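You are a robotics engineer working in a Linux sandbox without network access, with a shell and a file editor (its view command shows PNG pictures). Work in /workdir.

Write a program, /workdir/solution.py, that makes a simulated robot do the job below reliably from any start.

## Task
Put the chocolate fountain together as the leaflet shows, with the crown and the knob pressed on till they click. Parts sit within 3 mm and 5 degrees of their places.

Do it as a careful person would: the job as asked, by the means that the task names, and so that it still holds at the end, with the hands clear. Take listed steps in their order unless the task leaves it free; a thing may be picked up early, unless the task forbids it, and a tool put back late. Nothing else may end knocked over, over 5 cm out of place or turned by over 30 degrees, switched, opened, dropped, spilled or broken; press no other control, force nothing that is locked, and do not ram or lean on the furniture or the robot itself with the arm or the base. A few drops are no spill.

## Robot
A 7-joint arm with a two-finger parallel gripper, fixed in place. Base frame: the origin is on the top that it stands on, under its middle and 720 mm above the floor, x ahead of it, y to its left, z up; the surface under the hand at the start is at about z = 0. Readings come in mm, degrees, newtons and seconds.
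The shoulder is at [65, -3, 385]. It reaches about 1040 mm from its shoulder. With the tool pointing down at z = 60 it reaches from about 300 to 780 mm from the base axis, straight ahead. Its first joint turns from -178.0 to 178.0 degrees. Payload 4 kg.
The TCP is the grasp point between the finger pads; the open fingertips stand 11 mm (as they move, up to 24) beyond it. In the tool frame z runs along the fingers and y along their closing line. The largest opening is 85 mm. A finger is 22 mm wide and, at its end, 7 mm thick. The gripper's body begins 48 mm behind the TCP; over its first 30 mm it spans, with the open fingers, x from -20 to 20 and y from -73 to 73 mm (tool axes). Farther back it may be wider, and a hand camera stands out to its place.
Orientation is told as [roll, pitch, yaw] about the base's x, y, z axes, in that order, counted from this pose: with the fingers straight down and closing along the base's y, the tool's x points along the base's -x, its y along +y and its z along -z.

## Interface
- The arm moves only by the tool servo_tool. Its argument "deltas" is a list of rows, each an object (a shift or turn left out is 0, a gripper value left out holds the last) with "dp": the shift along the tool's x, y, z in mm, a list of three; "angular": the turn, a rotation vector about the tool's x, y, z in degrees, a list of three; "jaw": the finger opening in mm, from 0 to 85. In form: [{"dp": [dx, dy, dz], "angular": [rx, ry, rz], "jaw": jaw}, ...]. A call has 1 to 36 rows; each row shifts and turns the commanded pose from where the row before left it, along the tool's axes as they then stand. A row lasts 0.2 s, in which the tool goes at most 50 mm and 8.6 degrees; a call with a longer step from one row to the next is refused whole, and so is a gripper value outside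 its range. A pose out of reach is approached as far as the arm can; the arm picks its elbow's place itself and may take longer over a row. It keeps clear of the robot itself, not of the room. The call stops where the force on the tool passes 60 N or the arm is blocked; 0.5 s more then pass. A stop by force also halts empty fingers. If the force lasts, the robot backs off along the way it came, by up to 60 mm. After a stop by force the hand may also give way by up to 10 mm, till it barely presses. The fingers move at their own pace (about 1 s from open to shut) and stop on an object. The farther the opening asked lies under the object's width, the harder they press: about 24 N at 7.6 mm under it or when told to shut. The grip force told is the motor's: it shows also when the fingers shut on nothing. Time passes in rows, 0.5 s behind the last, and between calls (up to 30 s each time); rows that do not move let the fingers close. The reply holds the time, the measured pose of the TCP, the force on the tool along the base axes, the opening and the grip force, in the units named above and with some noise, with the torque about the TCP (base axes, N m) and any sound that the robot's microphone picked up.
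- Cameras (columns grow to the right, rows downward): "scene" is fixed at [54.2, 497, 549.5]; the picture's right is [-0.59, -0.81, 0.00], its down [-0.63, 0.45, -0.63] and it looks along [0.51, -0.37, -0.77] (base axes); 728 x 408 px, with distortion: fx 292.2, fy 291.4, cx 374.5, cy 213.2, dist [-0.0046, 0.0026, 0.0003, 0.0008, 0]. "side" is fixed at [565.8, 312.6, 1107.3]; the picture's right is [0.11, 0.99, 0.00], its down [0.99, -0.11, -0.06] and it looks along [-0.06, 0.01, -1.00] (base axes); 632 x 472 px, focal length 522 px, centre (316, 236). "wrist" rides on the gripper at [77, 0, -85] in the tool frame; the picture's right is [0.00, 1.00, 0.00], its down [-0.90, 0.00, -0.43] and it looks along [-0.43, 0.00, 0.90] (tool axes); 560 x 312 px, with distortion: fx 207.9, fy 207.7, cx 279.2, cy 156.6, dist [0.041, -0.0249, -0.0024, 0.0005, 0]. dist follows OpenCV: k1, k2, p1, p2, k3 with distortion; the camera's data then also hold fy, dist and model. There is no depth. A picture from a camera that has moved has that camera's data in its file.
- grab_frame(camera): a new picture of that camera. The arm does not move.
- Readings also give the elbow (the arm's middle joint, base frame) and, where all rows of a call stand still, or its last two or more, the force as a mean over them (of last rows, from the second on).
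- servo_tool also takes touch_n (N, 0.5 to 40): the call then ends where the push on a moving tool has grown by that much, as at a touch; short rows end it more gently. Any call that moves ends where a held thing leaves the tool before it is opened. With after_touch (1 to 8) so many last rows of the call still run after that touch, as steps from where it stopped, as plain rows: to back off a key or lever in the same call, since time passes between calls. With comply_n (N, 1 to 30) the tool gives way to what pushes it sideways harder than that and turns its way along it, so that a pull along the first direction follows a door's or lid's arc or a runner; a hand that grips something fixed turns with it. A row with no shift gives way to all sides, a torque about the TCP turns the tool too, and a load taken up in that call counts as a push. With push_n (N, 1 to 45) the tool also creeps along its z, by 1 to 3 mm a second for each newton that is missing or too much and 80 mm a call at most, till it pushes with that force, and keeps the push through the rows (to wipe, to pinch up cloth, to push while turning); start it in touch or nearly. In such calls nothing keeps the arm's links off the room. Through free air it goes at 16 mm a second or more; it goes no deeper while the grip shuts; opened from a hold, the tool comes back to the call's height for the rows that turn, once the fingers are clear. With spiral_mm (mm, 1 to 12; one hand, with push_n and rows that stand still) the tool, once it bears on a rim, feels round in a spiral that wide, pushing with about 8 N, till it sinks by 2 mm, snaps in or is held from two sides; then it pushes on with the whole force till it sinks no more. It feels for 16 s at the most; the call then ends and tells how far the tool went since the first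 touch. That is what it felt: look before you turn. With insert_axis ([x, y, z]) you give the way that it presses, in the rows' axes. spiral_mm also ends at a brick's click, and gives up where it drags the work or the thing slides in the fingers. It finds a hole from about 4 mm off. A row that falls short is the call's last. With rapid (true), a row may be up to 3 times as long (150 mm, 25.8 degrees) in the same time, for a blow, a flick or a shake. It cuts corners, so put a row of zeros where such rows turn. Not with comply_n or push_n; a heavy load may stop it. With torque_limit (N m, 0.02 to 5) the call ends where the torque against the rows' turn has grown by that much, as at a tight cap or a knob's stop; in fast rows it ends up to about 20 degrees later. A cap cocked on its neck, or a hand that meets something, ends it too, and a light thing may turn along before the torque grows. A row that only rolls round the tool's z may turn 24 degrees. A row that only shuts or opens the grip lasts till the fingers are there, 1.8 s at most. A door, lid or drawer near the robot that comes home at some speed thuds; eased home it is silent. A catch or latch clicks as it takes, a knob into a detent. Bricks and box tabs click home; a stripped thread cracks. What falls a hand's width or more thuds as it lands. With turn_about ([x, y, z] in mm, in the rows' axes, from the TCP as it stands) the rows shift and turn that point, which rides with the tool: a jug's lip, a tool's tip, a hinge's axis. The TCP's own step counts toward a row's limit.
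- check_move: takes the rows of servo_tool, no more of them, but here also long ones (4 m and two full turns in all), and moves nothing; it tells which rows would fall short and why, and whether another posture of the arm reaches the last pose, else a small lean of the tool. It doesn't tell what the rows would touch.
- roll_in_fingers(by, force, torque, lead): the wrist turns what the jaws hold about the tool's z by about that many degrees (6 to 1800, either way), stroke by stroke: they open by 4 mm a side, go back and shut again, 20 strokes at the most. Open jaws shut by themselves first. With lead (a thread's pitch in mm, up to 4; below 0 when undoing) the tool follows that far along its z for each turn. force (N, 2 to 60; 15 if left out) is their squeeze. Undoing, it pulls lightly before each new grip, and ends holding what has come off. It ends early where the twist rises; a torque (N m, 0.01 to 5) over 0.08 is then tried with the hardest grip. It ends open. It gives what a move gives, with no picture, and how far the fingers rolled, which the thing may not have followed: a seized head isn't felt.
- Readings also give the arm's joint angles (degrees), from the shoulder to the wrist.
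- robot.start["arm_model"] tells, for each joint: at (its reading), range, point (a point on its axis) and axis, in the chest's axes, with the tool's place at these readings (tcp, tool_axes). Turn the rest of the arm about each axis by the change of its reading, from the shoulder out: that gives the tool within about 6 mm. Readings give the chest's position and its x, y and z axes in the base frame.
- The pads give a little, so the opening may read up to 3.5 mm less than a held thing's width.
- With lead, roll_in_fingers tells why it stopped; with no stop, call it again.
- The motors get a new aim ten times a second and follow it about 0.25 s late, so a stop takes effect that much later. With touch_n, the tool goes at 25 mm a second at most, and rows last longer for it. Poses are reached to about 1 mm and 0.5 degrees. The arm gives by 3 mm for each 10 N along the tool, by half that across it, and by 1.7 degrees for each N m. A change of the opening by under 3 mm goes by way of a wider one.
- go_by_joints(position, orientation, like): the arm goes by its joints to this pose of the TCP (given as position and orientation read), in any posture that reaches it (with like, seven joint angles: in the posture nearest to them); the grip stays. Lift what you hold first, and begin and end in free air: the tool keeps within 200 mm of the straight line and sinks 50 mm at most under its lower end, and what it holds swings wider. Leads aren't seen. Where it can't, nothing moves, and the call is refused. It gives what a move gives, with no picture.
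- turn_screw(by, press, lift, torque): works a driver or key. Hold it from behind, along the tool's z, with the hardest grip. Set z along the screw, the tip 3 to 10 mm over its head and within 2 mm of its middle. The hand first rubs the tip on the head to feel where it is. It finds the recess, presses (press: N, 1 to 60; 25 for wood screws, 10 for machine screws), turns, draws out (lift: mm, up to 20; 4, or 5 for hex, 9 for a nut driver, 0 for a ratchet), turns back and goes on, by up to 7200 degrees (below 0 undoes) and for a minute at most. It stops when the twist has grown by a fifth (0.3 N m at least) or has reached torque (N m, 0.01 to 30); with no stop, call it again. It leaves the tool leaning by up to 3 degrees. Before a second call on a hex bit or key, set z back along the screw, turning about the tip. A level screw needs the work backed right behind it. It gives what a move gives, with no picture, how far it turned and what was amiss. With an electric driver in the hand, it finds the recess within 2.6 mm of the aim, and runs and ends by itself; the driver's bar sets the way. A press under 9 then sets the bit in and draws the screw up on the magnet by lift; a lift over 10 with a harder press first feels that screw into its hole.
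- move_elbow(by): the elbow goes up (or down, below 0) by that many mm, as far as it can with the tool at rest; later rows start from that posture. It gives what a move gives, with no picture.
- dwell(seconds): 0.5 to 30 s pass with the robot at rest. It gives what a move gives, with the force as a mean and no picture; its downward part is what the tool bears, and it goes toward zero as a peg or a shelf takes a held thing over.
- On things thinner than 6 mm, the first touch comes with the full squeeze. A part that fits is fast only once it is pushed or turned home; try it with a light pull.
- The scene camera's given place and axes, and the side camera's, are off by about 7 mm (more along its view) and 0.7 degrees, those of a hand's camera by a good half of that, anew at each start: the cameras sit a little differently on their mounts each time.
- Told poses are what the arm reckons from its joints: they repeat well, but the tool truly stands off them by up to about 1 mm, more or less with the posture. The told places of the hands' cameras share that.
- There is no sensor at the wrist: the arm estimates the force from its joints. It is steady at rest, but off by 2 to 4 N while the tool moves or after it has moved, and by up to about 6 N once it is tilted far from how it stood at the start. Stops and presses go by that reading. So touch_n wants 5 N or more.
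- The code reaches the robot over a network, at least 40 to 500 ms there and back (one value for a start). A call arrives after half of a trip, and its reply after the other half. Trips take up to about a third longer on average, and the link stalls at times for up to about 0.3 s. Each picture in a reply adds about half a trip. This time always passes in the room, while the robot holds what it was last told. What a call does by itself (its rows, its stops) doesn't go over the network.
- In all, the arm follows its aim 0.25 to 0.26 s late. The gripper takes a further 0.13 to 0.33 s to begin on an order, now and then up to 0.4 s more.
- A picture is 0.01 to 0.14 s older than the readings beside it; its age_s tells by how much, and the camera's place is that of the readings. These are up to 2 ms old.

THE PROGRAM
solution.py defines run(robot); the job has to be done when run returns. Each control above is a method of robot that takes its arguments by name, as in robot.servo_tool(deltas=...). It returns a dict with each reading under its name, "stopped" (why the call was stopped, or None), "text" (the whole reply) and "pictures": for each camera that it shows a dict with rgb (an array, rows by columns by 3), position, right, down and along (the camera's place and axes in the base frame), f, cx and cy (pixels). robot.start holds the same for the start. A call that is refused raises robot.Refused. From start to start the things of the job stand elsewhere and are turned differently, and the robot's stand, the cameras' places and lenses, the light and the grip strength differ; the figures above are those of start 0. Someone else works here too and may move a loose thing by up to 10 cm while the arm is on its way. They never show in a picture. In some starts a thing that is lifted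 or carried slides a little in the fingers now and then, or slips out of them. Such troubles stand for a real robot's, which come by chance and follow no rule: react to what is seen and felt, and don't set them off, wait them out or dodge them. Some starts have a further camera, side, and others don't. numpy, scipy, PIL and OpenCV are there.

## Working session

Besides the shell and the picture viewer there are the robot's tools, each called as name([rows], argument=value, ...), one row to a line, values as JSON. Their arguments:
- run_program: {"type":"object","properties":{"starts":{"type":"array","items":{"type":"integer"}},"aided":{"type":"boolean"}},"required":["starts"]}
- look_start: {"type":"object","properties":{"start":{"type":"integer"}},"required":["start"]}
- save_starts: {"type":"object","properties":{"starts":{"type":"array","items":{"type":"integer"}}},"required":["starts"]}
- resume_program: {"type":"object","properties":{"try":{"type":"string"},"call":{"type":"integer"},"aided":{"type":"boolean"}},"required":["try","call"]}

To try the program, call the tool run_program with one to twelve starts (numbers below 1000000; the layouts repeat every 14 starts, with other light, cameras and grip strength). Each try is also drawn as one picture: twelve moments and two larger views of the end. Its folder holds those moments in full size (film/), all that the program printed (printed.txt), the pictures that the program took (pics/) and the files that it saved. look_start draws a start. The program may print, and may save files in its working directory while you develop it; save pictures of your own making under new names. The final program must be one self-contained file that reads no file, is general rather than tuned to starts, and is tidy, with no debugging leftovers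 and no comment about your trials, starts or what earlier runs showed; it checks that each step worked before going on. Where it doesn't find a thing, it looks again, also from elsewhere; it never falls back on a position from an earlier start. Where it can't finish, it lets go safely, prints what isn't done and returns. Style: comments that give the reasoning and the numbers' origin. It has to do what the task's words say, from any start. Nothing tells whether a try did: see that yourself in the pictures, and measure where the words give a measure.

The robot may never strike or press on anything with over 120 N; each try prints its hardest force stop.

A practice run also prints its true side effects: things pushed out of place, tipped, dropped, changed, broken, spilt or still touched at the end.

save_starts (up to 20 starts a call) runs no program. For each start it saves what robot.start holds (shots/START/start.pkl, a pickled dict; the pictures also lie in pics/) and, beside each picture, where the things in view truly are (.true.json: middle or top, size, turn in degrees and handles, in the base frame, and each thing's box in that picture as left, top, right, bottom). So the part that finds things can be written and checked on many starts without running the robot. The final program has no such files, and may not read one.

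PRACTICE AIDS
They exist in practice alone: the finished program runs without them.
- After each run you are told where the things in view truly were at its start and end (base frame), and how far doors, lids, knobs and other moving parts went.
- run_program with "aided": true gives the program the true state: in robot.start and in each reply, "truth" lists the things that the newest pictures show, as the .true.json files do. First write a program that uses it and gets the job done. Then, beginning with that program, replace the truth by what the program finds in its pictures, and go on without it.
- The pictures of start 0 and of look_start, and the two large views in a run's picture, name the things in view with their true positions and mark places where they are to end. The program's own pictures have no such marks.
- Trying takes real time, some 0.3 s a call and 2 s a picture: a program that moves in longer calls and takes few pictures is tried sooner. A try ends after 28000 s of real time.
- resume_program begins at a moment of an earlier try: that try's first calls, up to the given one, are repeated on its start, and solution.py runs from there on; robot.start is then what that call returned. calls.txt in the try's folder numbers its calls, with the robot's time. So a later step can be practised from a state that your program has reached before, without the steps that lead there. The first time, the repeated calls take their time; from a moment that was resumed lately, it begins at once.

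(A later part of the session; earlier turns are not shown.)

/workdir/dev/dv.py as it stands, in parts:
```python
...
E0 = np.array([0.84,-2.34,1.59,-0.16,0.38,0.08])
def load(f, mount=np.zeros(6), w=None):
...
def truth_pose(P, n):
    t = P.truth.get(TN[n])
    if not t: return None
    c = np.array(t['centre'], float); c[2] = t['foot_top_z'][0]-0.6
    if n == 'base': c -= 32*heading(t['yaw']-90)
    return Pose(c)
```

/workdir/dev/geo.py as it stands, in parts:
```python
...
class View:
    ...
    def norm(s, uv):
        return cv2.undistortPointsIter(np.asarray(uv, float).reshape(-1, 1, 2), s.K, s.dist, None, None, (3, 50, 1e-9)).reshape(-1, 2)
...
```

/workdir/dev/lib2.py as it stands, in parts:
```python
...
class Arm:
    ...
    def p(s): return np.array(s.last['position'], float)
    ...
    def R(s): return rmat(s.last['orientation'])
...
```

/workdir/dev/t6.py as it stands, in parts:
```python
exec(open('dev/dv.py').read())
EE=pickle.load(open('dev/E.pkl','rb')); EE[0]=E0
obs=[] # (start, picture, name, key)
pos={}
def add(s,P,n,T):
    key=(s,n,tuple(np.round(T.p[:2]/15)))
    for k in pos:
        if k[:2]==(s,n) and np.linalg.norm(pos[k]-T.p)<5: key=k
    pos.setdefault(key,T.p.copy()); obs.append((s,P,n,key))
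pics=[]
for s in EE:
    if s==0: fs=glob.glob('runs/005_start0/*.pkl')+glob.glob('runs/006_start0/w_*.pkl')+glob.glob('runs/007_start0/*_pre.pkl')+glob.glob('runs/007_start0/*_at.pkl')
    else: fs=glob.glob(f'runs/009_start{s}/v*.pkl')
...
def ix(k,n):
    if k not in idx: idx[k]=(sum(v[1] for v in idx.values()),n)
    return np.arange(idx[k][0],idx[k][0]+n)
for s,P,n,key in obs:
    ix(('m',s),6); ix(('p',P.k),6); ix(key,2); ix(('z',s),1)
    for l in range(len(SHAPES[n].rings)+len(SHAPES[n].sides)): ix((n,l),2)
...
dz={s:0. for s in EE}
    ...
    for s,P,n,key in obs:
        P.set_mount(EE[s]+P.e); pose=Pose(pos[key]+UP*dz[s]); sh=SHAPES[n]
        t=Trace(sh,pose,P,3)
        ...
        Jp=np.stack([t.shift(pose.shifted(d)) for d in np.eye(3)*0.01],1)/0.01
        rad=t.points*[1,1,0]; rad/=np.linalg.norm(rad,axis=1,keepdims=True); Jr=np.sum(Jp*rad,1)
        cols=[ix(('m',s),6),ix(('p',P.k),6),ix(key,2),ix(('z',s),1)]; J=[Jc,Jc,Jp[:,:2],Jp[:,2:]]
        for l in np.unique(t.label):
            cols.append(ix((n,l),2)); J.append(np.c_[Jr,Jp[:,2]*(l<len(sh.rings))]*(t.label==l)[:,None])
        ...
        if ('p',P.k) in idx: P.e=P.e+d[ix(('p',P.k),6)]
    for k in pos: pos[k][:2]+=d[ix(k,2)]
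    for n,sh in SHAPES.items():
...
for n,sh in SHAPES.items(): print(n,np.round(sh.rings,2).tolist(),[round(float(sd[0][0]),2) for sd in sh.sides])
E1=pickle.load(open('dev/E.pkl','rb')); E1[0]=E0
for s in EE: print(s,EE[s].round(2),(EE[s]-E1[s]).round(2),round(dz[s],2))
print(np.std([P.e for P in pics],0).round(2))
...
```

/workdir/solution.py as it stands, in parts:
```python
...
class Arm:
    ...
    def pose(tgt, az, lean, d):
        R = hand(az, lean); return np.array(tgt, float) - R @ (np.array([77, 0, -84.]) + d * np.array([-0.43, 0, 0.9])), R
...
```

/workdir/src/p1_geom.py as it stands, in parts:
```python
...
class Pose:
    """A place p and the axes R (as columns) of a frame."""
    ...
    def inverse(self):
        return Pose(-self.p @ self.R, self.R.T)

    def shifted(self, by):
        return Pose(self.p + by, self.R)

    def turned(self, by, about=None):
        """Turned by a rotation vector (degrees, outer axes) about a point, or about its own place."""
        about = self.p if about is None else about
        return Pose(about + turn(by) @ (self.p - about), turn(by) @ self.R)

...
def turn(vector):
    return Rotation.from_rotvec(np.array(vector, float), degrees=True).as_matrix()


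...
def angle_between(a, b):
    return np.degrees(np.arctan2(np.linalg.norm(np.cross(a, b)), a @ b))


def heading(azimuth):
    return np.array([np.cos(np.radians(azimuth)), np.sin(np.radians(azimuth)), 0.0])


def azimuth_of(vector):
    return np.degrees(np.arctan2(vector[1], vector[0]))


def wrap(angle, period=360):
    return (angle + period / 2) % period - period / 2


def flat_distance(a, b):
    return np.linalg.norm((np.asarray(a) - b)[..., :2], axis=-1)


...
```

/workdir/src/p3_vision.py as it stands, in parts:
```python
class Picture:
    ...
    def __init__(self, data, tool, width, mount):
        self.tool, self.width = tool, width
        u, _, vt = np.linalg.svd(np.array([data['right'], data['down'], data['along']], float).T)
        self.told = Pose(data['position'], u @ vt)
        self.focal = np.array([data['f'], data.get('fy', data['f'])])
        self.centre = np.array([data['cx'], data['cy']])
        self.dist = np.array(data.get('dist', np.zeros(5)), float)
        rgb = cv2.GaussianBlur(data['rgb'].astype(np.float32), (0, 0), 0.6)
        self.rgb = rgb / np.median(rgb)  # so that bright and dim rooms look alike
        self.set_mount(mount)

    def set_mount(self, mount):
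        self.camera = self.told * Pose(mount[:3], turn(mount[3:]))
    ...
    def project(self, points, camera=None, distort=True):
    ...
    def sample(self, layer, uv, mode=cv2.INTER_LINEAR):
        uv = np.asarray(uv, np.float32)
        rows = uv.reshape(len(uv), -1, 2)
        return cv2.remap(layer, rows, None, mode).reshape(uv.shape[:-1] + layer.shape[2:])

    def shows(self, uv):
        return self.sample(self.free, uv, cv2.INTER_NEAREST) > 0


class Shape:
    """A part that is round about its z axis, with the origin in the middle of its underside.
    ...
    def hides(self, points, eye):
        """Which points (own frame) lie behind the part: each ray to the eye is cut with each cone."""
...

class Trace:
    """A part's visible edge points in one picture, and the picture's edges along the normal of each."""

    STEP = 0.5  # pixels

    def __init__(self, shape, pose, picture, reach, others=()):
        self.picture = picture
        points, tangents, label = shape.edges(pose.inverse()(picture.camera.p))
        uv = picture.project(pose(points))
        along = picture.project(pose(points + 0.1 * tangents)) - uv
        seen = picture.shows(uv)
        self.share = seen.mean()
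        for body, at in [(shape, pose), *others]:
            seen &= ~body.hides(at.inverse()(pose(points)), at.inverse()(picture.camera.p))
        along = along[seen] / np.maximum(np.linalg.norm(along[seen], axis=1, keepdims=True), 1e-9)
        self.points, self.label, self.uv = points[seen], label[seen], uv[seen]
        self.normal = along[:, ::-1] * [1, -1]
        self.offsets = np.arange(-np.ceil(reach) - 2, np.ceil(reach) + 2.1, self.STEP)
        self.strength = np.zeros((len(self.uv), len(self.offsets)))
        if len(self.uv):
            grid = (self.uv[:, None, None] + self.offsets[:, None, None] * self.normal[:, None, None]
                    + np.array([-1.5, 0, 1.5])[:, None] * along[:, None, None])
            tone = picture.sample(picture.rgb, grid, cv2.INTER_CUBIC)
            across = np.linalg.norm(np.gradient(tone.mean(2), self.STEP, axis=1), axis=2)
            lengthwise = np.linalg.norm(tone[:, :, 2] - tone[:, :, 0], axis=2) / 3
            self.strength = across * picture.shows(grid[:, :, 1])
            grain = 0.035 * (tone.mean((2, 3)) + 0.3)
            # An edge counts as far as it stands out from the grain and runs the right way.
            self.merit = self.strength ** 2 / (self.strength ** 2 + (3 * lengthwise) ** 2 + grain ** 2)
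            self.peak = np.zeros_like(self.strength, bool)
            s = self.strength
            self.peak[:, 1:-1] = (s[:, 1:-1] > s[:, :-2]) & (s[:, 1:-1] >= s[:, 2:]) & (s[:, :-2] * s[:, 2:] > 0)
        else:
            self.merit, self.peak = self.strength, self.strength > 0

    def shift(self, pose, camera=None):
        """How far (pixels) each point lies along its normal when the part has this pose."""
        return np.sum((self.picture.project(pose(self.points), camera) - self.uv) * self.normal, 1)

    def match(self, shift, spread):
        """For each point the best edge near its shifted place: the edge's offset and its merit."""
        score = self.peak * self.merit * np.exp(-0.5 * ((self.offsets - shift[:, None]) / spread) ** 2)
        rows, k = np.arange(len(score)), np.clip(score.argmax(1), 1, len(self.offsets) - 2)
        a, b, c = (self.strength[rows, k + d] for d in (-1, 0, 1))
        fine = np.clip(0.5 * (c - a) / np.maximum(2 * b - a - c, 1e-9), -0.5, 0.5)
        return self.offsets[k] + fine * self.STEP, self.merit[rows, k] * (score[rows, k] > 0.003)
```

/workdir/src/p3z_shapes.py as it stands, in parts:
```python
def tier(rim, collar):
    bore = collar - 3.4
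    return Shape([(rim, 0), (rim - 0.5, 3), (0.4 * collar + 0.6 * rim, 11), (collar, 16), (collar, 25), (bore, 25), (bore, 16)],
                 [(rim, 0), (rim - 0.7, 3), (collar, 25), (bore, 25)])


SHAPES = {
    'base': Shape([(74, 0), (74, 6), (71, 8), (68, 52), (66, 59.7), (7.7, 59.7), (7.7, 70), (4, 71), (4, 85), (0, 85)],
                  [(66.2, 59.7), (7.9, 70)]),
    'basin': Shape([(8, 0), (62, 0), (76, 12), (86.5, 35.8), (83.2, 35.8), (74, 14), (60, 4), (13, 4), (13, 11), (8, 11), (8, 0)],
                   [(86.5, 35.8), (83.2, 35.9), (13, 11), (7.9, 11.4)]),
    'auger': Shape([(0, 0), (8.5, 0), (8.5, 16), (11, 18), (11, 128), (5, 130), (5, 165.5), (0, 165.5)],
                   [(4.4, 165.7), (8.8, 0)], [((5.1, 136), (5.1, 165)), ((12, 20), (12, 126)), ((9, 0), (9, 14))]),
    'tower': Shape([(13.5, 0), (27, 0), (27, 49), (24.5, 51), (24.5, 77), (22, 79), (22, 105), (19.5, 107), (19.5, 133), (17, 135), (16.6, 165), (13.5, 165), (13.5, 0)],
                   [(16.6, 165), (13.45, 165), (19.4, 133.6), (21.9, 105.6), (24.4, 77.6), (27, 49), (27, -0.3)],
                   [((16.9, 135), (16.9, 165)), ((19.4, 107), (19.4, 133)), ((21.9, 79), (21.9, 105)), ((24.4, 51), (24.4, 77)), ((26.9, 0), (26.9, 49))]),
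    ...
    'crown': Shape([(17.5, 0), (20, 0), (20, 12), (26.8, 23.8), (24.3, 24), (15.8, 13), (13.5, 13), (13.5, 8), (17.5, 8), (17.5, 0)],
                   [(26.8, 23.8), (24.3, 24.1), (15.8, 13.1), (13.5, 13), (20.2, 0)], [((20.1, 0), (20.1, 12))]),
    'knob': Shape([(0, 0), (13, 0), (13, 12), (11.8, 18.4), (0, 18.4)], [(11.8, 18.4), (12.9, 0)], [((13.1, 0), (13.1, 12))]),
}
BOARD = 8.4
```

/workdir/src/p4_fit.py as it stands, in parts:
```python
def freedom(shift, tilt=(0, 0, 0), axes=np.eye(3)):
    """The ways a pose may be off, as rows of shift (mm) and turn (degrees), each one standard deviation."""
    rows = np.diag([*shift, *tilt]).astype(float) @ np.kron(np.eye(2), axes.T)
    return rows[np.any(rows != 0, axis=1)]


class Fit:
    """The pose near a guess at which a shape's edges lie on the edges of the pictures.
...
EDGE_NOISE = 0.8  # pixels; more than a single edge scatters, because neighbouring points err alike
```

View /workdir/v/a.png

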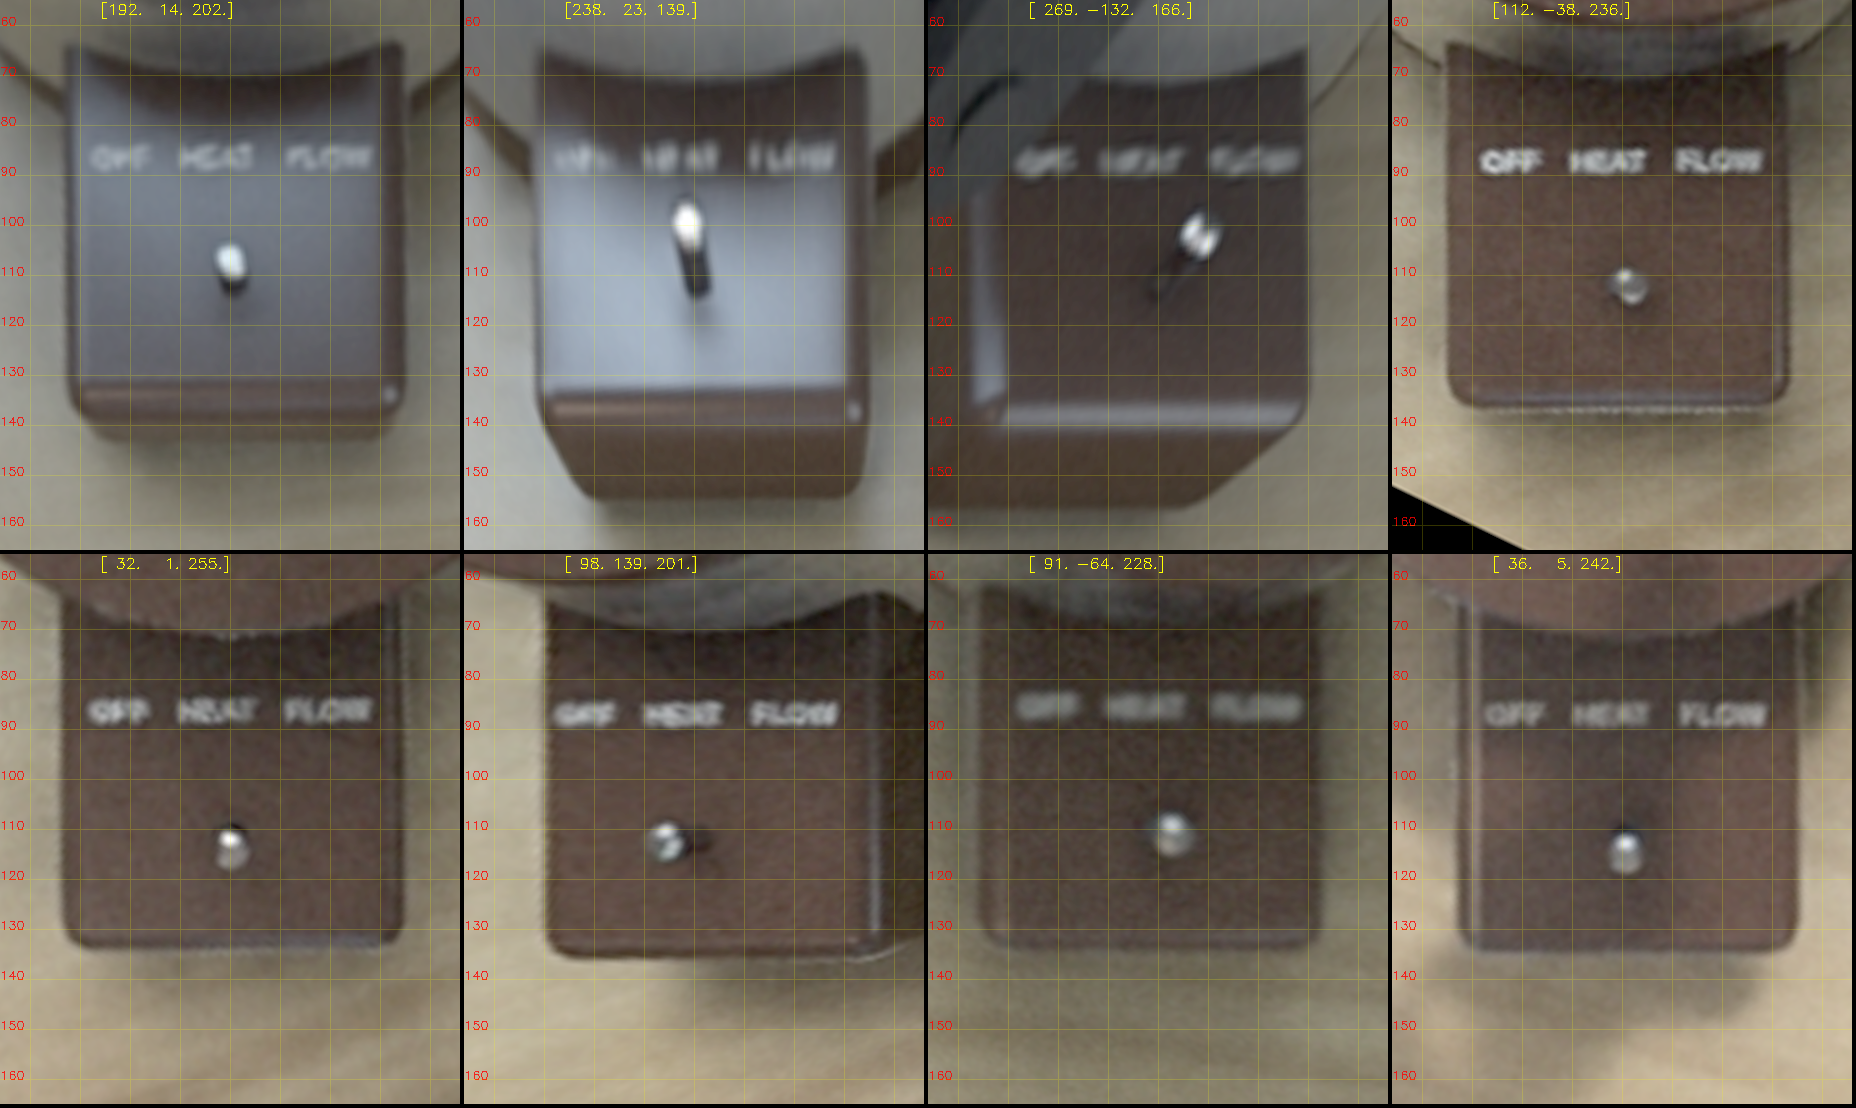

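```bash
cd /workdir; grep -h "TRUE control" runs/007_start0/printed.txt | tail -3; for s in 1 2 3; do grep -h "TRUE" runs/008_start$s/printed.txt | tail -2; python3 -c "
import json,glob
for t in json.load(open(glob.glob('shots/$s/pics/*scene.true.json')[0]))['things']:
    if 'base' in t['name']: print(t)"; done
python3 - <<'E'
s=open('src/p3_vision.py').read()
s=s.replace('''

class Trace:''','''

class Base(Shape):
    """The motor housing, and the console that stands out from it along its x: a box with rounded edges."""

    FRONT, SIDE, TOP, ROUND = 138.0, 35.0, 30.0, 4.5

    def edges(self, eye):
        points, tangents, label = super().edges(eye)
        x, y = self.FRONT - self.ROUND, self.SIDE - self.ROUND
        for z, up in ((self.TOP - self.ROUND, UP), (self.ROUND, -UP)):
            for a, b, out in (((78, y, z), (x, y, z), heading(90)), ((78, -y, z), (x, -y, z), heading(-90)),
                              ((x, -y, z), (x, y, z), heading(0))):
                a, b = np.array(a), np.array(b)
                normal = np.cross(b - a, eye - a)
                normal *= np.sign(normal @ out) / np.linalg.norm(normal)
                if normal @ up > 0:  # the rays graze this edge's rounding
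                    s = np.linspace(0.05, 0.95, 20)[:, None]
                    points = np.r_[points, a + s * (b - a) + self.ROUND * normal]
                    tangents = np.r_[tangents, 0 * s + (b - a) / np.linalg.norm(b - a)]
                    label = np.r_[label, np.full(len(s), -1)]
        return points, tangents, label


class Trace:''')
s=s.replace("""        self.set_mount(mount)

    def set_mount""","""        # Each pixel's edge, as a vector at twice the edge's angle (so that its sign doesn't count).
        gx, gy = (cv2.Sobel(self.rgb, -1, *order) / 8 for order in ((1, 0), (0, 1)))
        power = np.sum(gx * gx + gy * gy, 2) + (0.05 * (self.rgb.mean(2) + 0.3)) ** 2
        self.grain = np.dstack([np.sum(gx * gx - gy * gy, 2), np.sum(2 * gx * gy, 2)]) / power[..., None]
        self.grain = cv2.GaussianBlur(self.grain, (0, 0), 0.7)
        self.set_mount(mount)

    def set_mount""")
open('src/p3_vision.py','w').write(s)
s=open('src/p3z_shapes.py').read()
s=s.replace("""Shape([(rim, 0), (rim - 0.5, 3), (0.4 * collar + 0.6 * rim, 11), (collar, 16), (collar, 25), (bore, 25), (bore, 16)],
                 [(rim, 0), (rim - 0.7, 3), (collar, 25), (bore, 25)])""","""Shape([(bore, 0), (rim, 0), (rim - 1.5, 3), (0.4 * collar + 0.6 * rim, 11), (collar, 16), (collar, 25), (bore, 25), (bore, 16)],
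                 [(rim, 0.5), (collar, 25), (bore, 25)])""")
s=s.replace("""    'base': Shape([(74, 0), (74, 6), (71, 8), (68, 52), (66, 59.7), (7.7, 59.7), (7.7, 70), (4, 71), (4, 85), (0, 85)],
                  [(66.2, 59.7), (7.9, 70)]),""","""    'base': Base([(74, 0), (74, 6), (71, 8), (67, 53), (65.5, 60), (7.7, 60), (7.7, 70), (4, 71), (4, 85), (0, 85)],
                  [(65.7, 60.2), (67.5, 53)]),""")
s=s.replace("(13, 11), (7.9, 11.4)])","(8, 11.4)])")
open('src/p3z_shapes.py','w').write(s)
s=open('dev/dv.py').read()
s=s.replace("    if n == 'base': c -= 32*heading(t['yaw']-90)\n","    if n == 'base': c -= 32*heading(t['yaw']-90); c[2]=0; return Pose(c,turn(UP*(t['yaw']-90)))\n")
open('dev/dv.py','w').write(s)
s=open('dev/t6.py').read()
s=s.replace("EE=pickle.load(open('dev/E.pkl','rb')); EE[0]=E0","EE=pickle.load(open('dev/E2.pkl','rb')); yaw={}")
s=s.replace("pos.setdefault(key,T.p.copy());","pos.setdefault(key,T.p.copy()); yaw.setdefault(key,azimuth_of(T.R[:,0]));")
s=s.replace("ix(key,2); ix(('z',s),1)","ix(key,3); ix(('z',s),1); ix('con',4)")
s=s.replace("pose=Pose(pos[key]+UP*dz[s])","pose=Pose(pos[key]+UP*dz[s],turn(UP*yaw[key]))")
s=s.replace("Jr=np.sum(Jp*rad,1)","Jr=np.sum(Jp*(rad@pose.R.T),1); Jy=t.shift(pose.turned(UP*.01))/.01*(t.label<0)")
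s=s.replace("ix(key,2),ix(('z',s),1)]; J=[Jc,Jc,Jp[:,:2],Jp[:,2:]]","""ix(key,3),ix(('z',s),1)]; J=[Jc,Jc,np.c_[Jp[:,:2],Jy],Jp[:,2:]]
        if n=='base':
            Jl=Jp@pose.R; con=t.label<0; front=con&(t.points[:,0]>Base.FRONT-Base.ROUND-.1); side=con&~front; top=t.points[:,2]>15
            nn=t.points-np.clip(t.points,[0,Base.ROUND-Base.SIDE,Base.ROUND],[Base.FRONT-Base.ROUND,Base.SIDE-Base.ROUND,Base.TOP-Base.ROUND]); nn/=Base.ROUND
            cols.append(ix('con',4)); J.append(np.c_[Jl[:,0]*front,Jl[:,1]*np.sign(t.points[:,1])*side,Jl[:,2]*(con&top),con*np.sum(Jl*(nn-np.sign(nn)*(np.abs(nn)>1e-6)),1)])""")
s=s.replace("for l in np.unique(t.label):","for l in np.unique(t.label[t.label>=0]):")
s=s.replace("for k in pos: pos[k][:2]+=d[ix(k,2)]","for k in pos: pos[k][:2]+=d[ix(k,3)][:2]; yaw[k]+=d[ix(k,3)][2]\n    dd=d[ix('con',4)]; Base.FRONT+=dd[0]; Base.SIDE+=dd[1]; Base.TOP+=dd[2]; Base.ROUND+=dd[3]")
s=s.replace("E1=pickle.load(open('dev/E.pkl','rb')); E1[0]=E0","print(Base.FRONT,Base.SIDE,Base.TOP,Base.ROUND); E1=pickle.load(open('dev/E2.pkl','rb'))")
s=s[:s.index("for s in EE:\n    e=[]")]+"pickle.dump((pos,yaw),open('dev/pos.pkl','wb'))\n"
s=s.replace("for s in EE: print(s,EE[s].round(2),(EE[s]-E1[s]).round(2),round(dz[s],2))","print(np.std([EE[s]-E1[s] for s in EE],0).round(2),np.mean([EE[s]-E1[s] for s in EE],0).round(2),np.round(list(dz.values()),2))")
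open('dev/t6.py','w').write(s)
E
python3 dev/t6.py | tail -15
```

```text
   TRUE control knob ([459.0, 320.0, 40.0], 81.0, 0, [30.0, 49.0])
   TRUE control knob ([459.0, 320.0, 40.0], 81.0, 0, [30.0, 49.0])
   TRUE control knob ([459.0, 320.0, 40.0], 81.0, 0, [30.0, 49.0])
   TRUE control knob ([480.0, 322.0, 49.0], 68.0, 3, [39.0, 59.0])
   TRUE control knob ([480.0, 322.0, 52.0], 68.0, 4, [42.0, 63.0])
{'name': 'chocolate fountain base', 'centre': [410.0, 362.0, 43.0], 'size': [148.0, 212.0, 85.0], 'yaw': 60.0, 'tilt': 0, 'foot_top_z': [0.0, 85.0], 'box': [434, 284, 498, 370]}
   TRUE fountain tower ([518.0, -32.0, 92.0], 93.0, 0, [9.0, 174.0])
   TRUE fountain crown ([468.0, -13.0, 21.0], 19.0, 180, [9.0, 33.0])
{'name': 'chocolate fountain base', 'centre': [420.0, 346.0, 43.0], 'size': [148.0, 212.0, 85.0], 'yaw': 71.0, 'tilt': 0, 'foot_top_z': [0.0, 85.0], 'box': [256, 247, 348, 348]}
   TRUE fountain auger ([388.0, 371.0, 176.0], 80.0, 1, [92.0, 259.0])
   TRUE fountain auger ([389.0, 369.0, 185.0], 93.0, 1, [102.0, 268.0])
{'name': 'chocolate fountain base', 'centre': [421.0, 366.0, 43.0], 'size': [148.0, 212.0, 85.0], 'yaw': 86.0, 'tilt': 0, 'foot_top_z': [0.0, 85.0], 'box': [544, 190, 616, 235]}
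8 {'base': 0.71, 'small t': 0.64, 'knob': 0.73, 'basin': 0.67, 'auger': 0.57, 'tower': 0.56, 'crown': 0.57, 'largest': 0.66, 'large t': 0.61, 'smalles': 0.61}
base [[66.05, 58.92], [67.08, 53.54]] []
basin [[86.49, 35.34], [83.08, 35.43], [7.78, 11.03]] []
auger [[4.29, 165.17], [8.77, -0.58]] [5.16, 12.07, 9.04]
tower [[16.52, 164.23], [13.43, 164.36], [19.25, 133.09], [21.81, 105.11], [24.4, 77.19], [27.11, 48.29], [26.96, -0.77]] [17.01, 19.4, 21.9, 24.4, 26.9]
largest tier [[61.83, -0.96], [27.91, 24.4], [24.42, 24.52]] []
large tier [[52.45, -1.07], [25.32, 24.41], [22.0, 24.4]] []
small tier [[44.07, -0.78], [22.94, 24.59], [19.42, 24.56]] []
smallest tier [[35.11, -0.98], [20.45, 24.26], [16.93, 24.3]] []
crown [[26.78, 23.25], [24.24, 23.7], [15.77, 12.72], [13.45, 12.54], [20.28, -0.36]] [20.1]
knob [[11.77, 17.88], [12.93, -0.5]] [13.12]
137.2933896400062 35.58797197197299 29.67495248631118 8.377722690186827
[0.15 0.29 0.21 0.06 0.03 0.02] [-0.07 -0.21  0.38 -0.    0.02 -0.04] [ 0.03 -0.06  0.03 -0.1   0.02 -0.06  0.2   0.08  0.02  0.3   0.09 -0.01
  0.39]
[0.11 0.1  0.12 0.01 0.01 0.01]
```

```bash
cd /workdir; python3 - <<'E'
s=open('src/p3z_shapes.py').read()
s=s.replace("[(rim, 0.5), (collar, 25), (bore, 25)])","[(rim, -0.3), (rim - 0.9, 3.4), (collar, 25), (bore, 25)])").replace("bore = collar - 3.4","bore = collar - 3.45")
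s=s.replace("[(65.7, 60.2), (67.5, 53)]","[(66.05, 59), (67.1, 53.6)]").replace("(65.5, 60), (7.7, 60)","(66, 59), (7.7, 59)").replace("BOARD = 8.4","BOARD = 8.0")
s=s.replace("(83.2, 35.9), (8, 11.4)","(83.1, 35.9), (7.8, 11.4)").replace("(16.6, 165), (13.45, 165), (19.4, 133.6), (21.9, 105.6), (24.4, 77.6), (27, 49), (27, -0.3)","(16.55, 164.8), (13.45, 164.8), (19.3, 133.5), (21.85, 105.5), (24.4, 77.5), (27.1, 48.8), (27, -0.3)").replace("(16.6, 165), (13.5, 165)","(16.55, 164.8), (13.45, 164.8)")
s=s.replace("(26.8, 23.8), (24.3, 24.1), (15.8, 13.1), (13.5, 13), (20.2, 0)","(26.8, 23.7), (24.25, 24.1), (15.8, 13.1), (13.45, 13), (20.25, 0)").replace("(4.4, 165.7)","(4.3, 165.6)")
open('src/p3z_shapes.py','w').write(s)
s=open('src/p3_vision.py').read()
s=s.replace("138.0, 35.0, 30.0, 4.5","137.3, 35.5, 29.7, 8.0")
s=s.replace("""        points, tangents, label = shape.edges(pose.inverse()(picture.camera.p))
        uv = picture.project(pose(points))
        along = picture.project(pose(points + 0.1 * tangents)) - uv
        seen = picture.shows(uv)
        self.share = seen.mean()
        for body, at in [(shape, pose), *others]:
            seen &= ~body.hides(at.inverse()(pose(points)), at.inverse()(picture.camera.p))
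""","""        points, tangents, label = shape.edges(pose.inverse()(picture.camera.p))
        uv = picture.project(pose(points))
        along = picture.project(pose(points + 0.1 * tangents)) - uv
        seen = ~shape.hides(points, pose.inverse()(picture.camera.p))
        whole = max(seen.sum(), 1)
        seen &= picture.shows(uv)
        for body, at in others:
            seen &= ~body.hides(at.inverse()(pose(points)), at.inverse()(picture.camera.p))
        self.share = seen.sum() / whole
""")
open('src/p3_vision.py','w').write(s)
s=open('dev/dv.py').read()
s=s.replace("[0]-0.6","[0]-1.0"); open('dev/dv.py','w').write(s)
E
cat >> src/p4_fit.py <<'E'


def scan(shape, rest, pictures, low, high, slack=0):
    """Likely poses, best first, of a shape that lies like `rest` anywhere in the rectangle from low to high.

    Every 2 mm the outline is laid over each picture's edges. It is worked out afresh only for each 40 mm tile.
    """
    tiles = np.ceil((np.array(high) - low) / 40).astype(int)
    within = np.stack(np.meshgrid(*[np.arange(-19, 20, 2)] * 2, indexing='ij'), -1)
    total, weight = np.zeros(tiles * 20), np.zeros(tiles * 20)
    for picture in pictures:
        score, share = np.zeros(total.shape, np.float32), np.zeros(total.shape, np.float32)
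        for i, j in np.ndindex(*tiles):
            pose = Pose([low[0] + 40 * i + 20, low[1] + 40 * j + 20, rest.p[2]], rest.R)
            middle = pose(UP * shape.height / 2)
            if np.linalg.norm(middle - picture.camera.p) > 520 or angle_between(middle - picture.camera.p, picture.camera.axis) > 55:
                continue
            eye = pose.inverse()(picture.camera.p)
            points, tangents, label = shape.edges(eye)
            keep = np.flatnonzero((label >= 0) & ~shape.hides(points, eye))
            keep = keep[::len(keep) // 70 + 1]
            points = pose(points[keep])
            uv = picture.project(points)
            du, dv = (picture.project(points + 0.1 * tangents[keep] @ pose.R.T) - uv).T
            wanted = np.c_[dv * dv - du * du, -2 * du * dv] / np.maximum(du * du + dv * dv, 1e-12)[:, None]
            slope = np.stack([picture.project(points + d) - picture.project(points - d) for d in np.eye(3)[:2]]) / 2
            uv = uv + np.tensordot(within, slope, 1)
            seen = picture.shows(uv)
            tile = np.s_[20 * i:20 * i + 20, 20 * j:20 * j + 20]
            score[tile] = np.mean(np.sum(picture.sample(picture.grain, uv) * wanted, -1) * seen, -1)
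            share[tile] = seen.mean(-1)
        total += cv2.dilate(score, np.ones((slack + 1, slack + 1), np.uint8))
        weight += share
    score = cv2.GaussianBlur(total / (weight + 0.4), (0, 0), 0.3 * slack + 0.3)
    peaks = np.argwhere((score == cv2.dilate(score, np.ones((9, 9), np.uint8))) & (score > 0.05))
    peaks = peaks[np.argsort(-score[tuple(peaks.T)])]
    return [(score[i, j], Pose([low[0] + 2 * i + 1, low[1] + 2 * j + 1, rest.p[2]], rest.R)) for i, j in peaks]
E
cat > dev/t8.py <<'E'
exec(open('dev/dv.py').read())
import time
EE=pickle.load(open('dev/E2.pkl','rb'))
for s in (2,4,5,6,7,8,9,10,11,12,13,17):
    Ps=[load(f'runs/009_start{s}/v{i}.pkl') for i in range(6)]
    t=time.time(); out=[]
    for n,sh in SHAPES.items():
        T=[truth_pose(P,n) for P in Ps if truth_pose(P,n)][-1]
        c=scan(sh,Pose([0,0,0 if n=='base' else BOARD]),Ps,(200,-160),(640,880),slack=4)
        tr=[a for a,p in c if flat_distance(p.p,T.p)<10]; fa=[a for a,p in c if flat_distance(p.p,T.p)>=10]
        out.append(f"{n[:7]} {tr[0] if tr else 0:.2f}/{fa[0]:.2f}")
    print(s,' '.join(out),round(time.time()-t))
E
python3 dev/t8.py
```

```text
2 base 0.47/0.38 basin 0.58/0.25 auger 0.36/0.35 tower 0.35/0.23 largest 0.56/0.34 large t 0.54/0.35 small t 0.53/0.33 smalles 0.51/0.41 crown 0.56/0.40 knob 0.61/0.52 16
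4 base 0.54/0.46 basin 0.67/0.27 auger 0.39/0.30 tower 0.38/0.20 largest 0.57/0.36 large t 0.51/0.35 small t 0.53/0.31 smalles 0.51/0.49 crown 0.54/0.47 knob 0.63/0.66 15
5 base 0.57/0.55 basin 0.71/0.27 auger 0.41/0.32 tower 0.47/0.29 largest 0.69/0.40 large t 0.64/0.41 small t 0.62/0.34 smalles 0.60/0.49 crown 0.63/0.51 knob 0.70/0.53 14
6 base 0.61/0.44 basin 0.70/0.26 auger 0.42/0.37 tower 0.39/0.22 largest 0.60/0.38 large t 0.58/0.39 small t 0.57/0.33 smalles 0.55/0.47 crown 0.61/0.43 knob 0.67/0.54 14
7 base 0.52/0.38 basin 0.54/0.25 auger 0.33/0.31 tower 0.37/0.20 largest 0.61/0.35 large t 0.60/0.36 small t 0.54/0.33 smalles 0.55/0.42 crown 0.60/0.46 knob 0.67/0.53 13
8 base 0.57/0.46 basin 0.59/0.34 auger 0.42/0.45 tower 0.35/0.23 largest 0.65/0.34 large t 0.61/0.38 small t 0.56/0.35 smalles 0.57/0.46 crown 0.54/0.46 knob 0.66/0.52 15
9 base 0.47/0.50 basin 0.00/0.55 auger 0.32/0.39 tower 0.28/0.21 largest 0.57/0.33 large t 0.53/0.32 small t 0.48/0.34 smalles 0.60/0.41 crown 0.44/0.40 knob 0.52/0.41 14
10 base 0.52/0.47 basin 0.66/0.23 auger 0.41/0.37 tower 0.40/0.24 largest 0.62/0.36 large t 0.61/0.42 small t 0.57/0.36 smalles 0.56/0.46 crown 0.61/0.44 knob 0.67/0.55 14
11 base 0.63/0.49 basin 0.62/0.30 auger 0.34/0.29 tower 0.36/0.25 largest 0.61/0.44 large t 0.60/0.41 small t 0.53/0.38 smalles 0.58/0.37 crown 0.59/0.48 knob 0.64/0.47 15
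12 base 0.53/0.43 basin 0.68/0.26 auger 0.40/0.34 tower 0.37/0.22 largest 0.58/0.36 large t 0.60/0.37 small t 0.54/0.31 smalles 0.56/0.43 crown 0.58/0.42 knob 0.65/0.53 15
13 base 0.51/0.41 basin 0.57/0.23 auger 0.39/0.37 tower 0.36/0.25 largest 0.57/0.33 large t 0.59/0.32 small t 0.49/0.37 smalles 0.58/0.45 crown 0.54/0.45 knob 0.65/0.54 15
17 base 0.44/0.45 basin 0.59/0.28 auger 0.35/0.36 tower 0.36/0.22 largest 0.60/0.35 large t 0.65/0.36 small t 0.55/0.35 smalles 0.59/0.44 crown 0.59/0.45 knob 0.67/0.58 15
```

```bash
cd /workdir; cat >> src/p4_fit.py <<'E'


def calibrate(sightings, mount):
    """The camera's error on the hand, such that each part stands at one place in all pictures of it.

    sightings: for each part its shape, its pose and the pictures that show it there.
    """
    traces = []
    for k, (shape, pose, pictures) in enumerate(sightings):
        for picture in pictures:
            fit = Fit(shape, pose, [picture], freedom((4, 4, 3)))
            if fit.quality > 0.42 and fit.traces[0].share > 0.6:
                traces.append((k, fit.traces[0]))
    poses = [pose for _, pose, _ in sightings]
    matches = [t.match(np.zeros(len(t.uv)), 0.8) for _, t in traces]
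    size = 6 + 2 * len(poses)
    prior = np.r_[1 / np.array([4, 4, 5, 0.4, 0.4, 0.4]) ** 2, np.full(size - 6, 1e-3)]  # as the task states it
    for tolerance in (8, 4, 2, 1, 0.7, 0.7):
        normal, pull = np.diag(prior), -prior * np.r_[mount, np.zeros(size - 6)]
        for (k, t), (offset, merit) in zip(traces, matches):
            camera = t.picture.told * Pose(mount[:3], turn(mount[3:]))
            shift = t.shift(poses[k], camera)
            slope = np.zeros((len(shift), size))
            for i, d in enumerate(np.eye(6) * 0.01):
                slope[:, i] = (t.shift(poses[k], camera * Pose(d[:3], turn(d[3:]))) - shift) / 0.01
            for i, d in enumerate(np.eye(3)[:2] * 0.01):
                slope[:, 6 + 2 * k + i] = (t.shift(poses[k].shifted(d), camera) - shift) / 0.01
            weight = merit / (1 + ((offset - shift) / tolerance) ** 2) ** 2 / EDGE_NOISE ** 2
            normal, pull = normal + slope.T * weight @ slope, pull + slope.T @ (weight * (offset - shift))
        step = np.linalg.solve(normal, pull)
        mount = mount + step[:6]
        poses = [pose.shifted([*d, 0]) for pose, d in zip(poses, step[6:].reshape(-1, 2))]
    return mount, poses, np.sqrt(np.diag(np.linalg.inv(normal))[:6])
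E
cat > dev/t9.py <<'E'
exec(open('dev/dv.py').read())
import time
EE=pickle.load(open('dev/E2.pkl','rb'))
for s in (2,4,5,6,7,8,9,10,11,12,13,17):
    Ps=[load(f'runs/009_start{s}/v{i}.pkl') for i in range(7)]
    t=time.time(); found={}
    for n in ('basin','largest tier','large tier','small tier','tower','base','smallest tier','crown'):
        sh=SHAPES[n]
        for a,p in scan(sh,Pose([0,0,0 if n=='base' else BOARD]),Ps[:2]+Ps[3:6],(200,-160),(640,880),slack=4):
            if all(flat_distance(p.p,q.p)>sh.radius+SHAPES[m].radius-8 for m,q in found.items()): found[n]=p; break
    print(s,[round(float(min(flat_distance(p.p,truth_pose(P,n).p) for P in Ps if truth_pose(P,n)))) for n,p in found.items()],round(time.time()-t))
    del found['base']
    m=np.zeros(6); poses=list(found.values())
    for it in range(3):
        m,poses,sd=calibrate([(SHAPES[n],p,Ps) for n,p in zip(found,poses)],m)
        for P in Ps: P.set_mount(m)
        print('   ',(m-EE[s]).round(2),sd.round(2),round(time.time()-t))
E
python3 dev/t9.py
```

```text
2 [4, 2, 1, 4, 5, 5, 1, 4] 10
    [ 0.82  0.72  0.16  0.12 -0.08 -0.03] [0.22 0.27 0.12 0.04 0.03 0.02] 11
    [ 0.82  0.64  0.1   0.1  -0.08 -0.03] [0.22 0.27 0.13 0.04 0.03 0.02] 11
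    [ 0.81  0.63  0.1   0.1  -0.08 -0.03] [0.22 0.27 0.13 0.04 0.03 0.02] 12
4 [3, 4, 7, 6, 6, 3, 7, 4] 11
    [ 0.11  1.35 -0.21  0.22 -0.01  0.  ] [0.28 0.33 0.17 0.05 0.04 0.03] 12
    [ 0.27  1.22 -0.11  0.2  -0.03 -0.02] [0.23 0.26 0.12 0.04 0.03 0.02] 12
    [ 0.28  1.24 -0.11  0.21 -0.03 -0.02] [0.23 0.26 0.12 0.04 0.03 0.02] 13
5 [2, 1, 1, 1, 3, 3, 1, 1] 10
    [ 0.25  1.22 -0.72  0.21 -0.02 -0.07] [0.22 0.24 0.12 0.04 0.03 0.02] 10
    [ 0.27  1.19 -0.68  0.21 -0.02 -0.07] [0.22 0.24 0.12 0.04 0.03 0.02] 11
    [ 0.24  1.18 -0.69  0.2  -0.02 -0.07] [0.22 0.24 0.12 0.04 0.03 0.02] 12
6 [4, 3, 3, 4, 4, 7, 3, 2] 9
    [ 0.49  0.82 -0.05  0.16 -0.07 -0.06] [0.29 0.27 0.13 0.04 0.04 0.02] 10
    [ 0.46  0.78 -0.08  0.15 -0.06 -0.06] [0.29 0.29 0.13 0.05 0.04 0.02] 10
    [ 0.47  0.78 -0.09  0.15 -0.06 -0.06] [0.29 0.29 0.13 0.05 0.04 0.02] 11
7 [7, 2, 3, 2, 6, 3, 2, 4] 11
    [ 0.5   0.51 -0.36  0.12 -0.07  0.  ] [0.24 0.29 0.13 0.05 0.03 0.02] 11
    [ 0.45  0.47 -0.36  0.11 -0.07 -0.  ] [0.24 0.29 0.13 0.05 0.03 0.02] 12
    [ 0.44  0.45 -0.37  0.11 -0.06 -0.01] [0.24 0.29 0.13 0.05 0.03 0.02] 13
8 [3, 3, 4, 4, 4, 4, 3, 4] 11
    [ 0.88 -0.4  -0.01 -0.07 -0.11  0.03] [0.28 0.32 0.14 0.05 0.04 0.02] 11
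    [ 0.69 -0.08 -0.15 -0.02 -0.08  0.03] [0.3  0.33 0.15 0.05 0.04 0.03] 12
    [ 0.54 -0.25 -0.25 -0.05 -0.06  0.04] [0.33 0.38 0.16 0.06 0.04 0.03] 13
9 [12, 4, 6, 9, 9, 7, 3, 9] 11
    [ 0.19  0.63 -0.2   0.07  0.01  0.06] [0.25 0.27 0.12 0.04 0.03 0.02] 11
    [ 0.19  0.38 -0.18  0.05 -0.    0.07] [0.22 0.24 0.12 0.04 0.03 0.02] 12
    [ 0.19  0.38 -0.18  0.05 -0.    0.07] [0.22 0.24 0.12 0.04 0.03 0.02] 13
10 [4, 2, 2, 4, 5, 2, 2, 3] 11
    [ 0.61  0.52 -0.3   0.1  -0.11 -0.06] [0.22 0.25 0.12 0.04 0.03 0.02] 11
    [ 0.58  0.48 -0.33  0.09 -0.1  -0.06] [0.22 0.25 0.12 0.04 0.03 0.02] 12
    [ 0.58  0.5  -0.33  0.09 -0.1  -0.06] [0.22 0.25 0.12 0.04 0.03 0.02] 12
11 [4, 4, 5, 4, 4, 2, 6, 4] 10
    [ 1.13  0.73 -0.33  0.13 -0.15 -0.05] [0.19 0.25 0.12 0.04 0.03 0.02] 11
    [ 1.09  0.6  -0.32  0.11 -0.14 -0.05] [0.19 0.25 0.12 0.04 0.03 0.02] 11
    [ 1.09  0.6  -0.32  0.11 -0.14 -0.05] [0.19 0.25 0.12 0.04 0.03 0.02] 12
12 [4, 4, 1, 3, 1, 5, 3, 2] 10
    [ 0.32  1.48 -0.3   0.23 -0.03 -0.03] [0.24 0.26 0.13 0.04 0.03 0.02] 10
    [ 0.34  1.45 -0.31  0.23 -0.03 -0.03] [0.24 0.26 0.13 0.04 0.03 0.02] 11
    [ 0.34  1.45 -0.31  0.23 -0.03 -0.03] [0.24 0.26 0.13 0.04 0.03 0.02] 11
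13 [4, 5, 6, 5, 6, 6, 7, 6] 10
    [ 1.1   0.77 -0.25  0.14 -0.14 -0.01] [0.27 0.31 0.16 0.05 0.04 0.03] 10
    [ 1.1   0.56 -0.21  0.11 -0.15 -0.02] [0.26 0.28 0.15 0.04 0.04 0.03] 11
    [ 1.09  0.58 -0.21  0.11 -0.15 -0.02] [0.26 0.28 0.15 0.04 0.04 0.03] 11
17 [1, 5, 1, 1, 3, 5, 4, 3] 9
    [ 0.23  0.09 -0.31  0.04 -0.08 -0.07] [0.28 0.26 0.12 0.04 0.04 0.02] 9
    [-0.31  0.23 -0.2   0.06  0.01 -0.07] [0.22 0.25 0.12 0.04 0.03 0.02] 10
    [-0.3   0.25 -0.2   0.06  0.01 -0.07] [0.22 0.25 0.12 0.04 0.03 0.02] 10
```

```bash
cd /workdir; df -h /workdir | tail -1; cat >> src/p4_fit.py <<'E'


def brightness(shape, pose, picture):
    """How much whiter a part is than what lies round it: the ratio in their darkest colour."""
    eye = pose.inverse()(picture.camera.p)
    across = np.cross(UP, eye) / max(np.hypot(eye[0], eye[1]), 1e-6)
    middle = np.linspace(0.3, 1, 12)[:, None] * shape.height * UP
    levels = []
    for offsets in (np.array([-2, 0, 2]), np.array([-1, 1]) * (shape.radius + 6)):
        uv = picture.project(pose(middle[:, None] + offsets[:, None] * across)).reshape(-1, 2)
        levels.append(picture.sample(picture.rgb, uv)[picture.shows(uv)].min(1))
    return np.percentile(levels[0], 25) / np.median(levels[1]) if min(map(len, levels)) > 3 else 0.0


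def board_turn(pictures, near):
    """The direction of the blue board's sides (degrees, -45 to 45), from its outline seen from above."""
    grid = near + np.stack([*np.meshgrid(*[np.arange(-300, 300, 2.0)] * 2, indexing='ij'), np.zeros((300, 300))], -1)
    votes = np.zeros(grid.shape[:2])
    for picture in pictures:
        uv = picture.project(grid)
        red, green, blue = picture.sample(picture.rgb, uv).transpose(2, 0, 1)
        votes += picture.shows(uv) * np.where((blue > 1.4 * red) & (blue > 1.15 * green), 1, -1)
    mask = cv2.morphologyEx((votes > 0).astype(np.uint8), cv2.MORPH_OPEN, np.ones((5, 5), np.uint8))
    outlines, _ = cv2.findContours(mask, cv2.RETR_EXTERNAL, cv2.CHAIN_APPROX_NONE)
    if not outlines:
        return 0.0
    return wrap(-cv2.minAreaRect(max(outlines, key=cv2.contourArea))[2], 90)
E
cat > dev/t10.py <<'E'
exec(open('dev/dv.py').read())
import time
EE=pickle.load(open('dev/E2.pkl','rb')); S={}
for s in (2,4,5,6,7,8,9,10,11,12,13,17):
    Ps=[load(f'runs/009_start{s}/v{i}.pkl',EE[s]) for i in (0,1,3,4,5)]
    a=truth_pose(Ps[0],'auger'); print(s,'board',round(board_turn(Ps,a.p),1),Ps[0].truth['blue drying board']['yaw']-90,end='; ')
    for P in Ps:
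      T={n:truth_pose(P,n) for n in SHAPES}; T={n:p for n,p in T.items() if p}
      for n,sh in SHAPES.items():
        oth=[(SHAPES[m],p) for m,p in T.items() if m!=n]
        if n in T:
            f=Fit(sh,T[n].shifted([2,-2,0]),[P],freedom((3,3,.5)),oth)
            if f.traces and f.traces[0].share>.6 and np.linalg.norm(T[n].p-P.camera.p)<480: S.setdefault(n,[[],[]])[0].append((f.quality,brightness(sh,f.pose,P),flat_distance(f.pose.p,T[n].p)))
        if s in (2,7,8,9) and n!='base':
          c=[p for a,p in scan(sh,Pose([0,0,BOARD]),[P],(200,-160),(640,880)) if all(flat_distance(p.p,q.p)>(sh.radius+SHAPES[m].radius-8 if m!=n else 12) for m,q in T.items())][:3]
          for p in c:
            f=Fit(sh,p,[P],freedom((3,3,.5)),oth)
            if f.traces and f.traces[0].share>.6: S.setdefault(n,[[],[]])[1].append((f.quality,brightness(sh,f.pose,P),*f.pose.p[:2]))
print()
for n,(t,f) in S.items():
    t=np.array(t); f=np.array(f).reshape(-1,4)
    print(n,len(t),'q',np.percentile(t[:,0],[0,10,50]).round(2),'w',np.percentile(t[:,1],[0,50,100]).round(2),'err',t[:,2].max().round(1),'| false',f[np.argsort(-f[:,0])[:4]].round(2).tolist())
E
python3 dev/t10.py
```

```text
/dev/vda        252G  1.8G   80G   3% /
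2 board 2.8 3.0; 4 board 6.3 6.0; 5 board 0.0 0.0; 6 board 1.8 2.0; 7 board 2.7 3.0; 8 board 0.0 0.0; 9 board 2.6 3.0; 10 board 1.1 1.0; 11 board 1.1 0.0; 12 board 1.9 2.0; 13 board 7.5 7.0; 17 board 8.7 9.0; 
basin 24 q [0.56 0.57 0.69] w [0.15 0.25 0.41] err 1.9 | false [[0.29, 0.81, 351.57, 73.58], [0.28, 1.4, 399.23, 60.8], [0.27, 0.86, 393.68, 63.14], [0.23, 0.95, 394.88, 66.69]]
auger 24 q [0.47 0.53 0.62] w [1.55 2.02 3.3 ] err 2.2 | false [[0.39, 0.89, 543.18, 373.37], [0.37, 1.11, 440.44, 651.19], [0.36, 0.82, 524.95, 46.95], [0.36, 0.6, 521.45, 67.97]]
tower 24 q [0.34 0.46 0.56] w [0.15 0.59 0.89] err 2.3 | false [[0.25, 1.49, 521.01, -13.6], [0.24, 0.58, 527.57, -62.33], [0.23, 0.69, 500.42, -0.51], [0.22, 0.88, 372.88, 682.47]]
largest tier 36 q [0.57 0.62 0.72] w [0.24 0.34 0.5 ] err 2.3 | false [[0.31, 0.38, 198.91, 630.46], [0.24, 1.65, 204.76, 673.66], [0.22, 1.58, 425.24, 455.58], [0.21, 3.01, 637.71, 1.71]]
large tier 24 q [0.44 0.54 0.65] w [0.15 0.23 0.39] err 2.8 | false [[0.35, 0.31, 200.99, 625.97], [0.26, 0.57, 197.68, 531.27], [0.25, 0.56, 504.59, 720.95], [0.23, 0.44, 507.45, 332.0]]
small tier 24 q [0.34 0.42 0.53] w [0.03 0.15 0.35] err 1.9 | false [[0.27, 2.03, 643.65, -0.65], [0.25, 0.44, 497.4, 323.0], [0.25, 0.57, 514.04, 371.95], [0.24, 0.45, 495.21, 321.21]]
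smallest tier 24 q [0.34 0.36 0.48] w [0.07 0.12 0.26] err 2.3 | false [[0.28, 2.64, 638.54, 5.69], [0.28, 2.25, 637.23, 1.49], [0.27, 0.64, 506.16, 375.6], [0.25, 0.72, 502.67, 332.04]]
crown 36 q [0.42 0.49 0.52] w [0.07 0.5  0.69] err 2.8 | false [[0.43, 0.31, 200.93, 627.56], [0.36, 1.43, 624.96, -160.84], [0.35, 2.06, 634.17, -0.83], [0.32, 2.36, 638.0, 0.74]]
knob 36 q [0.64 0.66 0.73] w [2.72 3.24 3.87] err 2.6 | false [[0.39, 1.52, 625.04, -157.71], [0.39, 1.02, 203.15, 532.68], [0.39, 1.5, 623.56, -160.46], [0.38, 0.25, 205.81, 422.45]]
base 12 q [0.61 0.64 0.7 ] w [0.23 0.35 0.63] err 2.1 | false []
```

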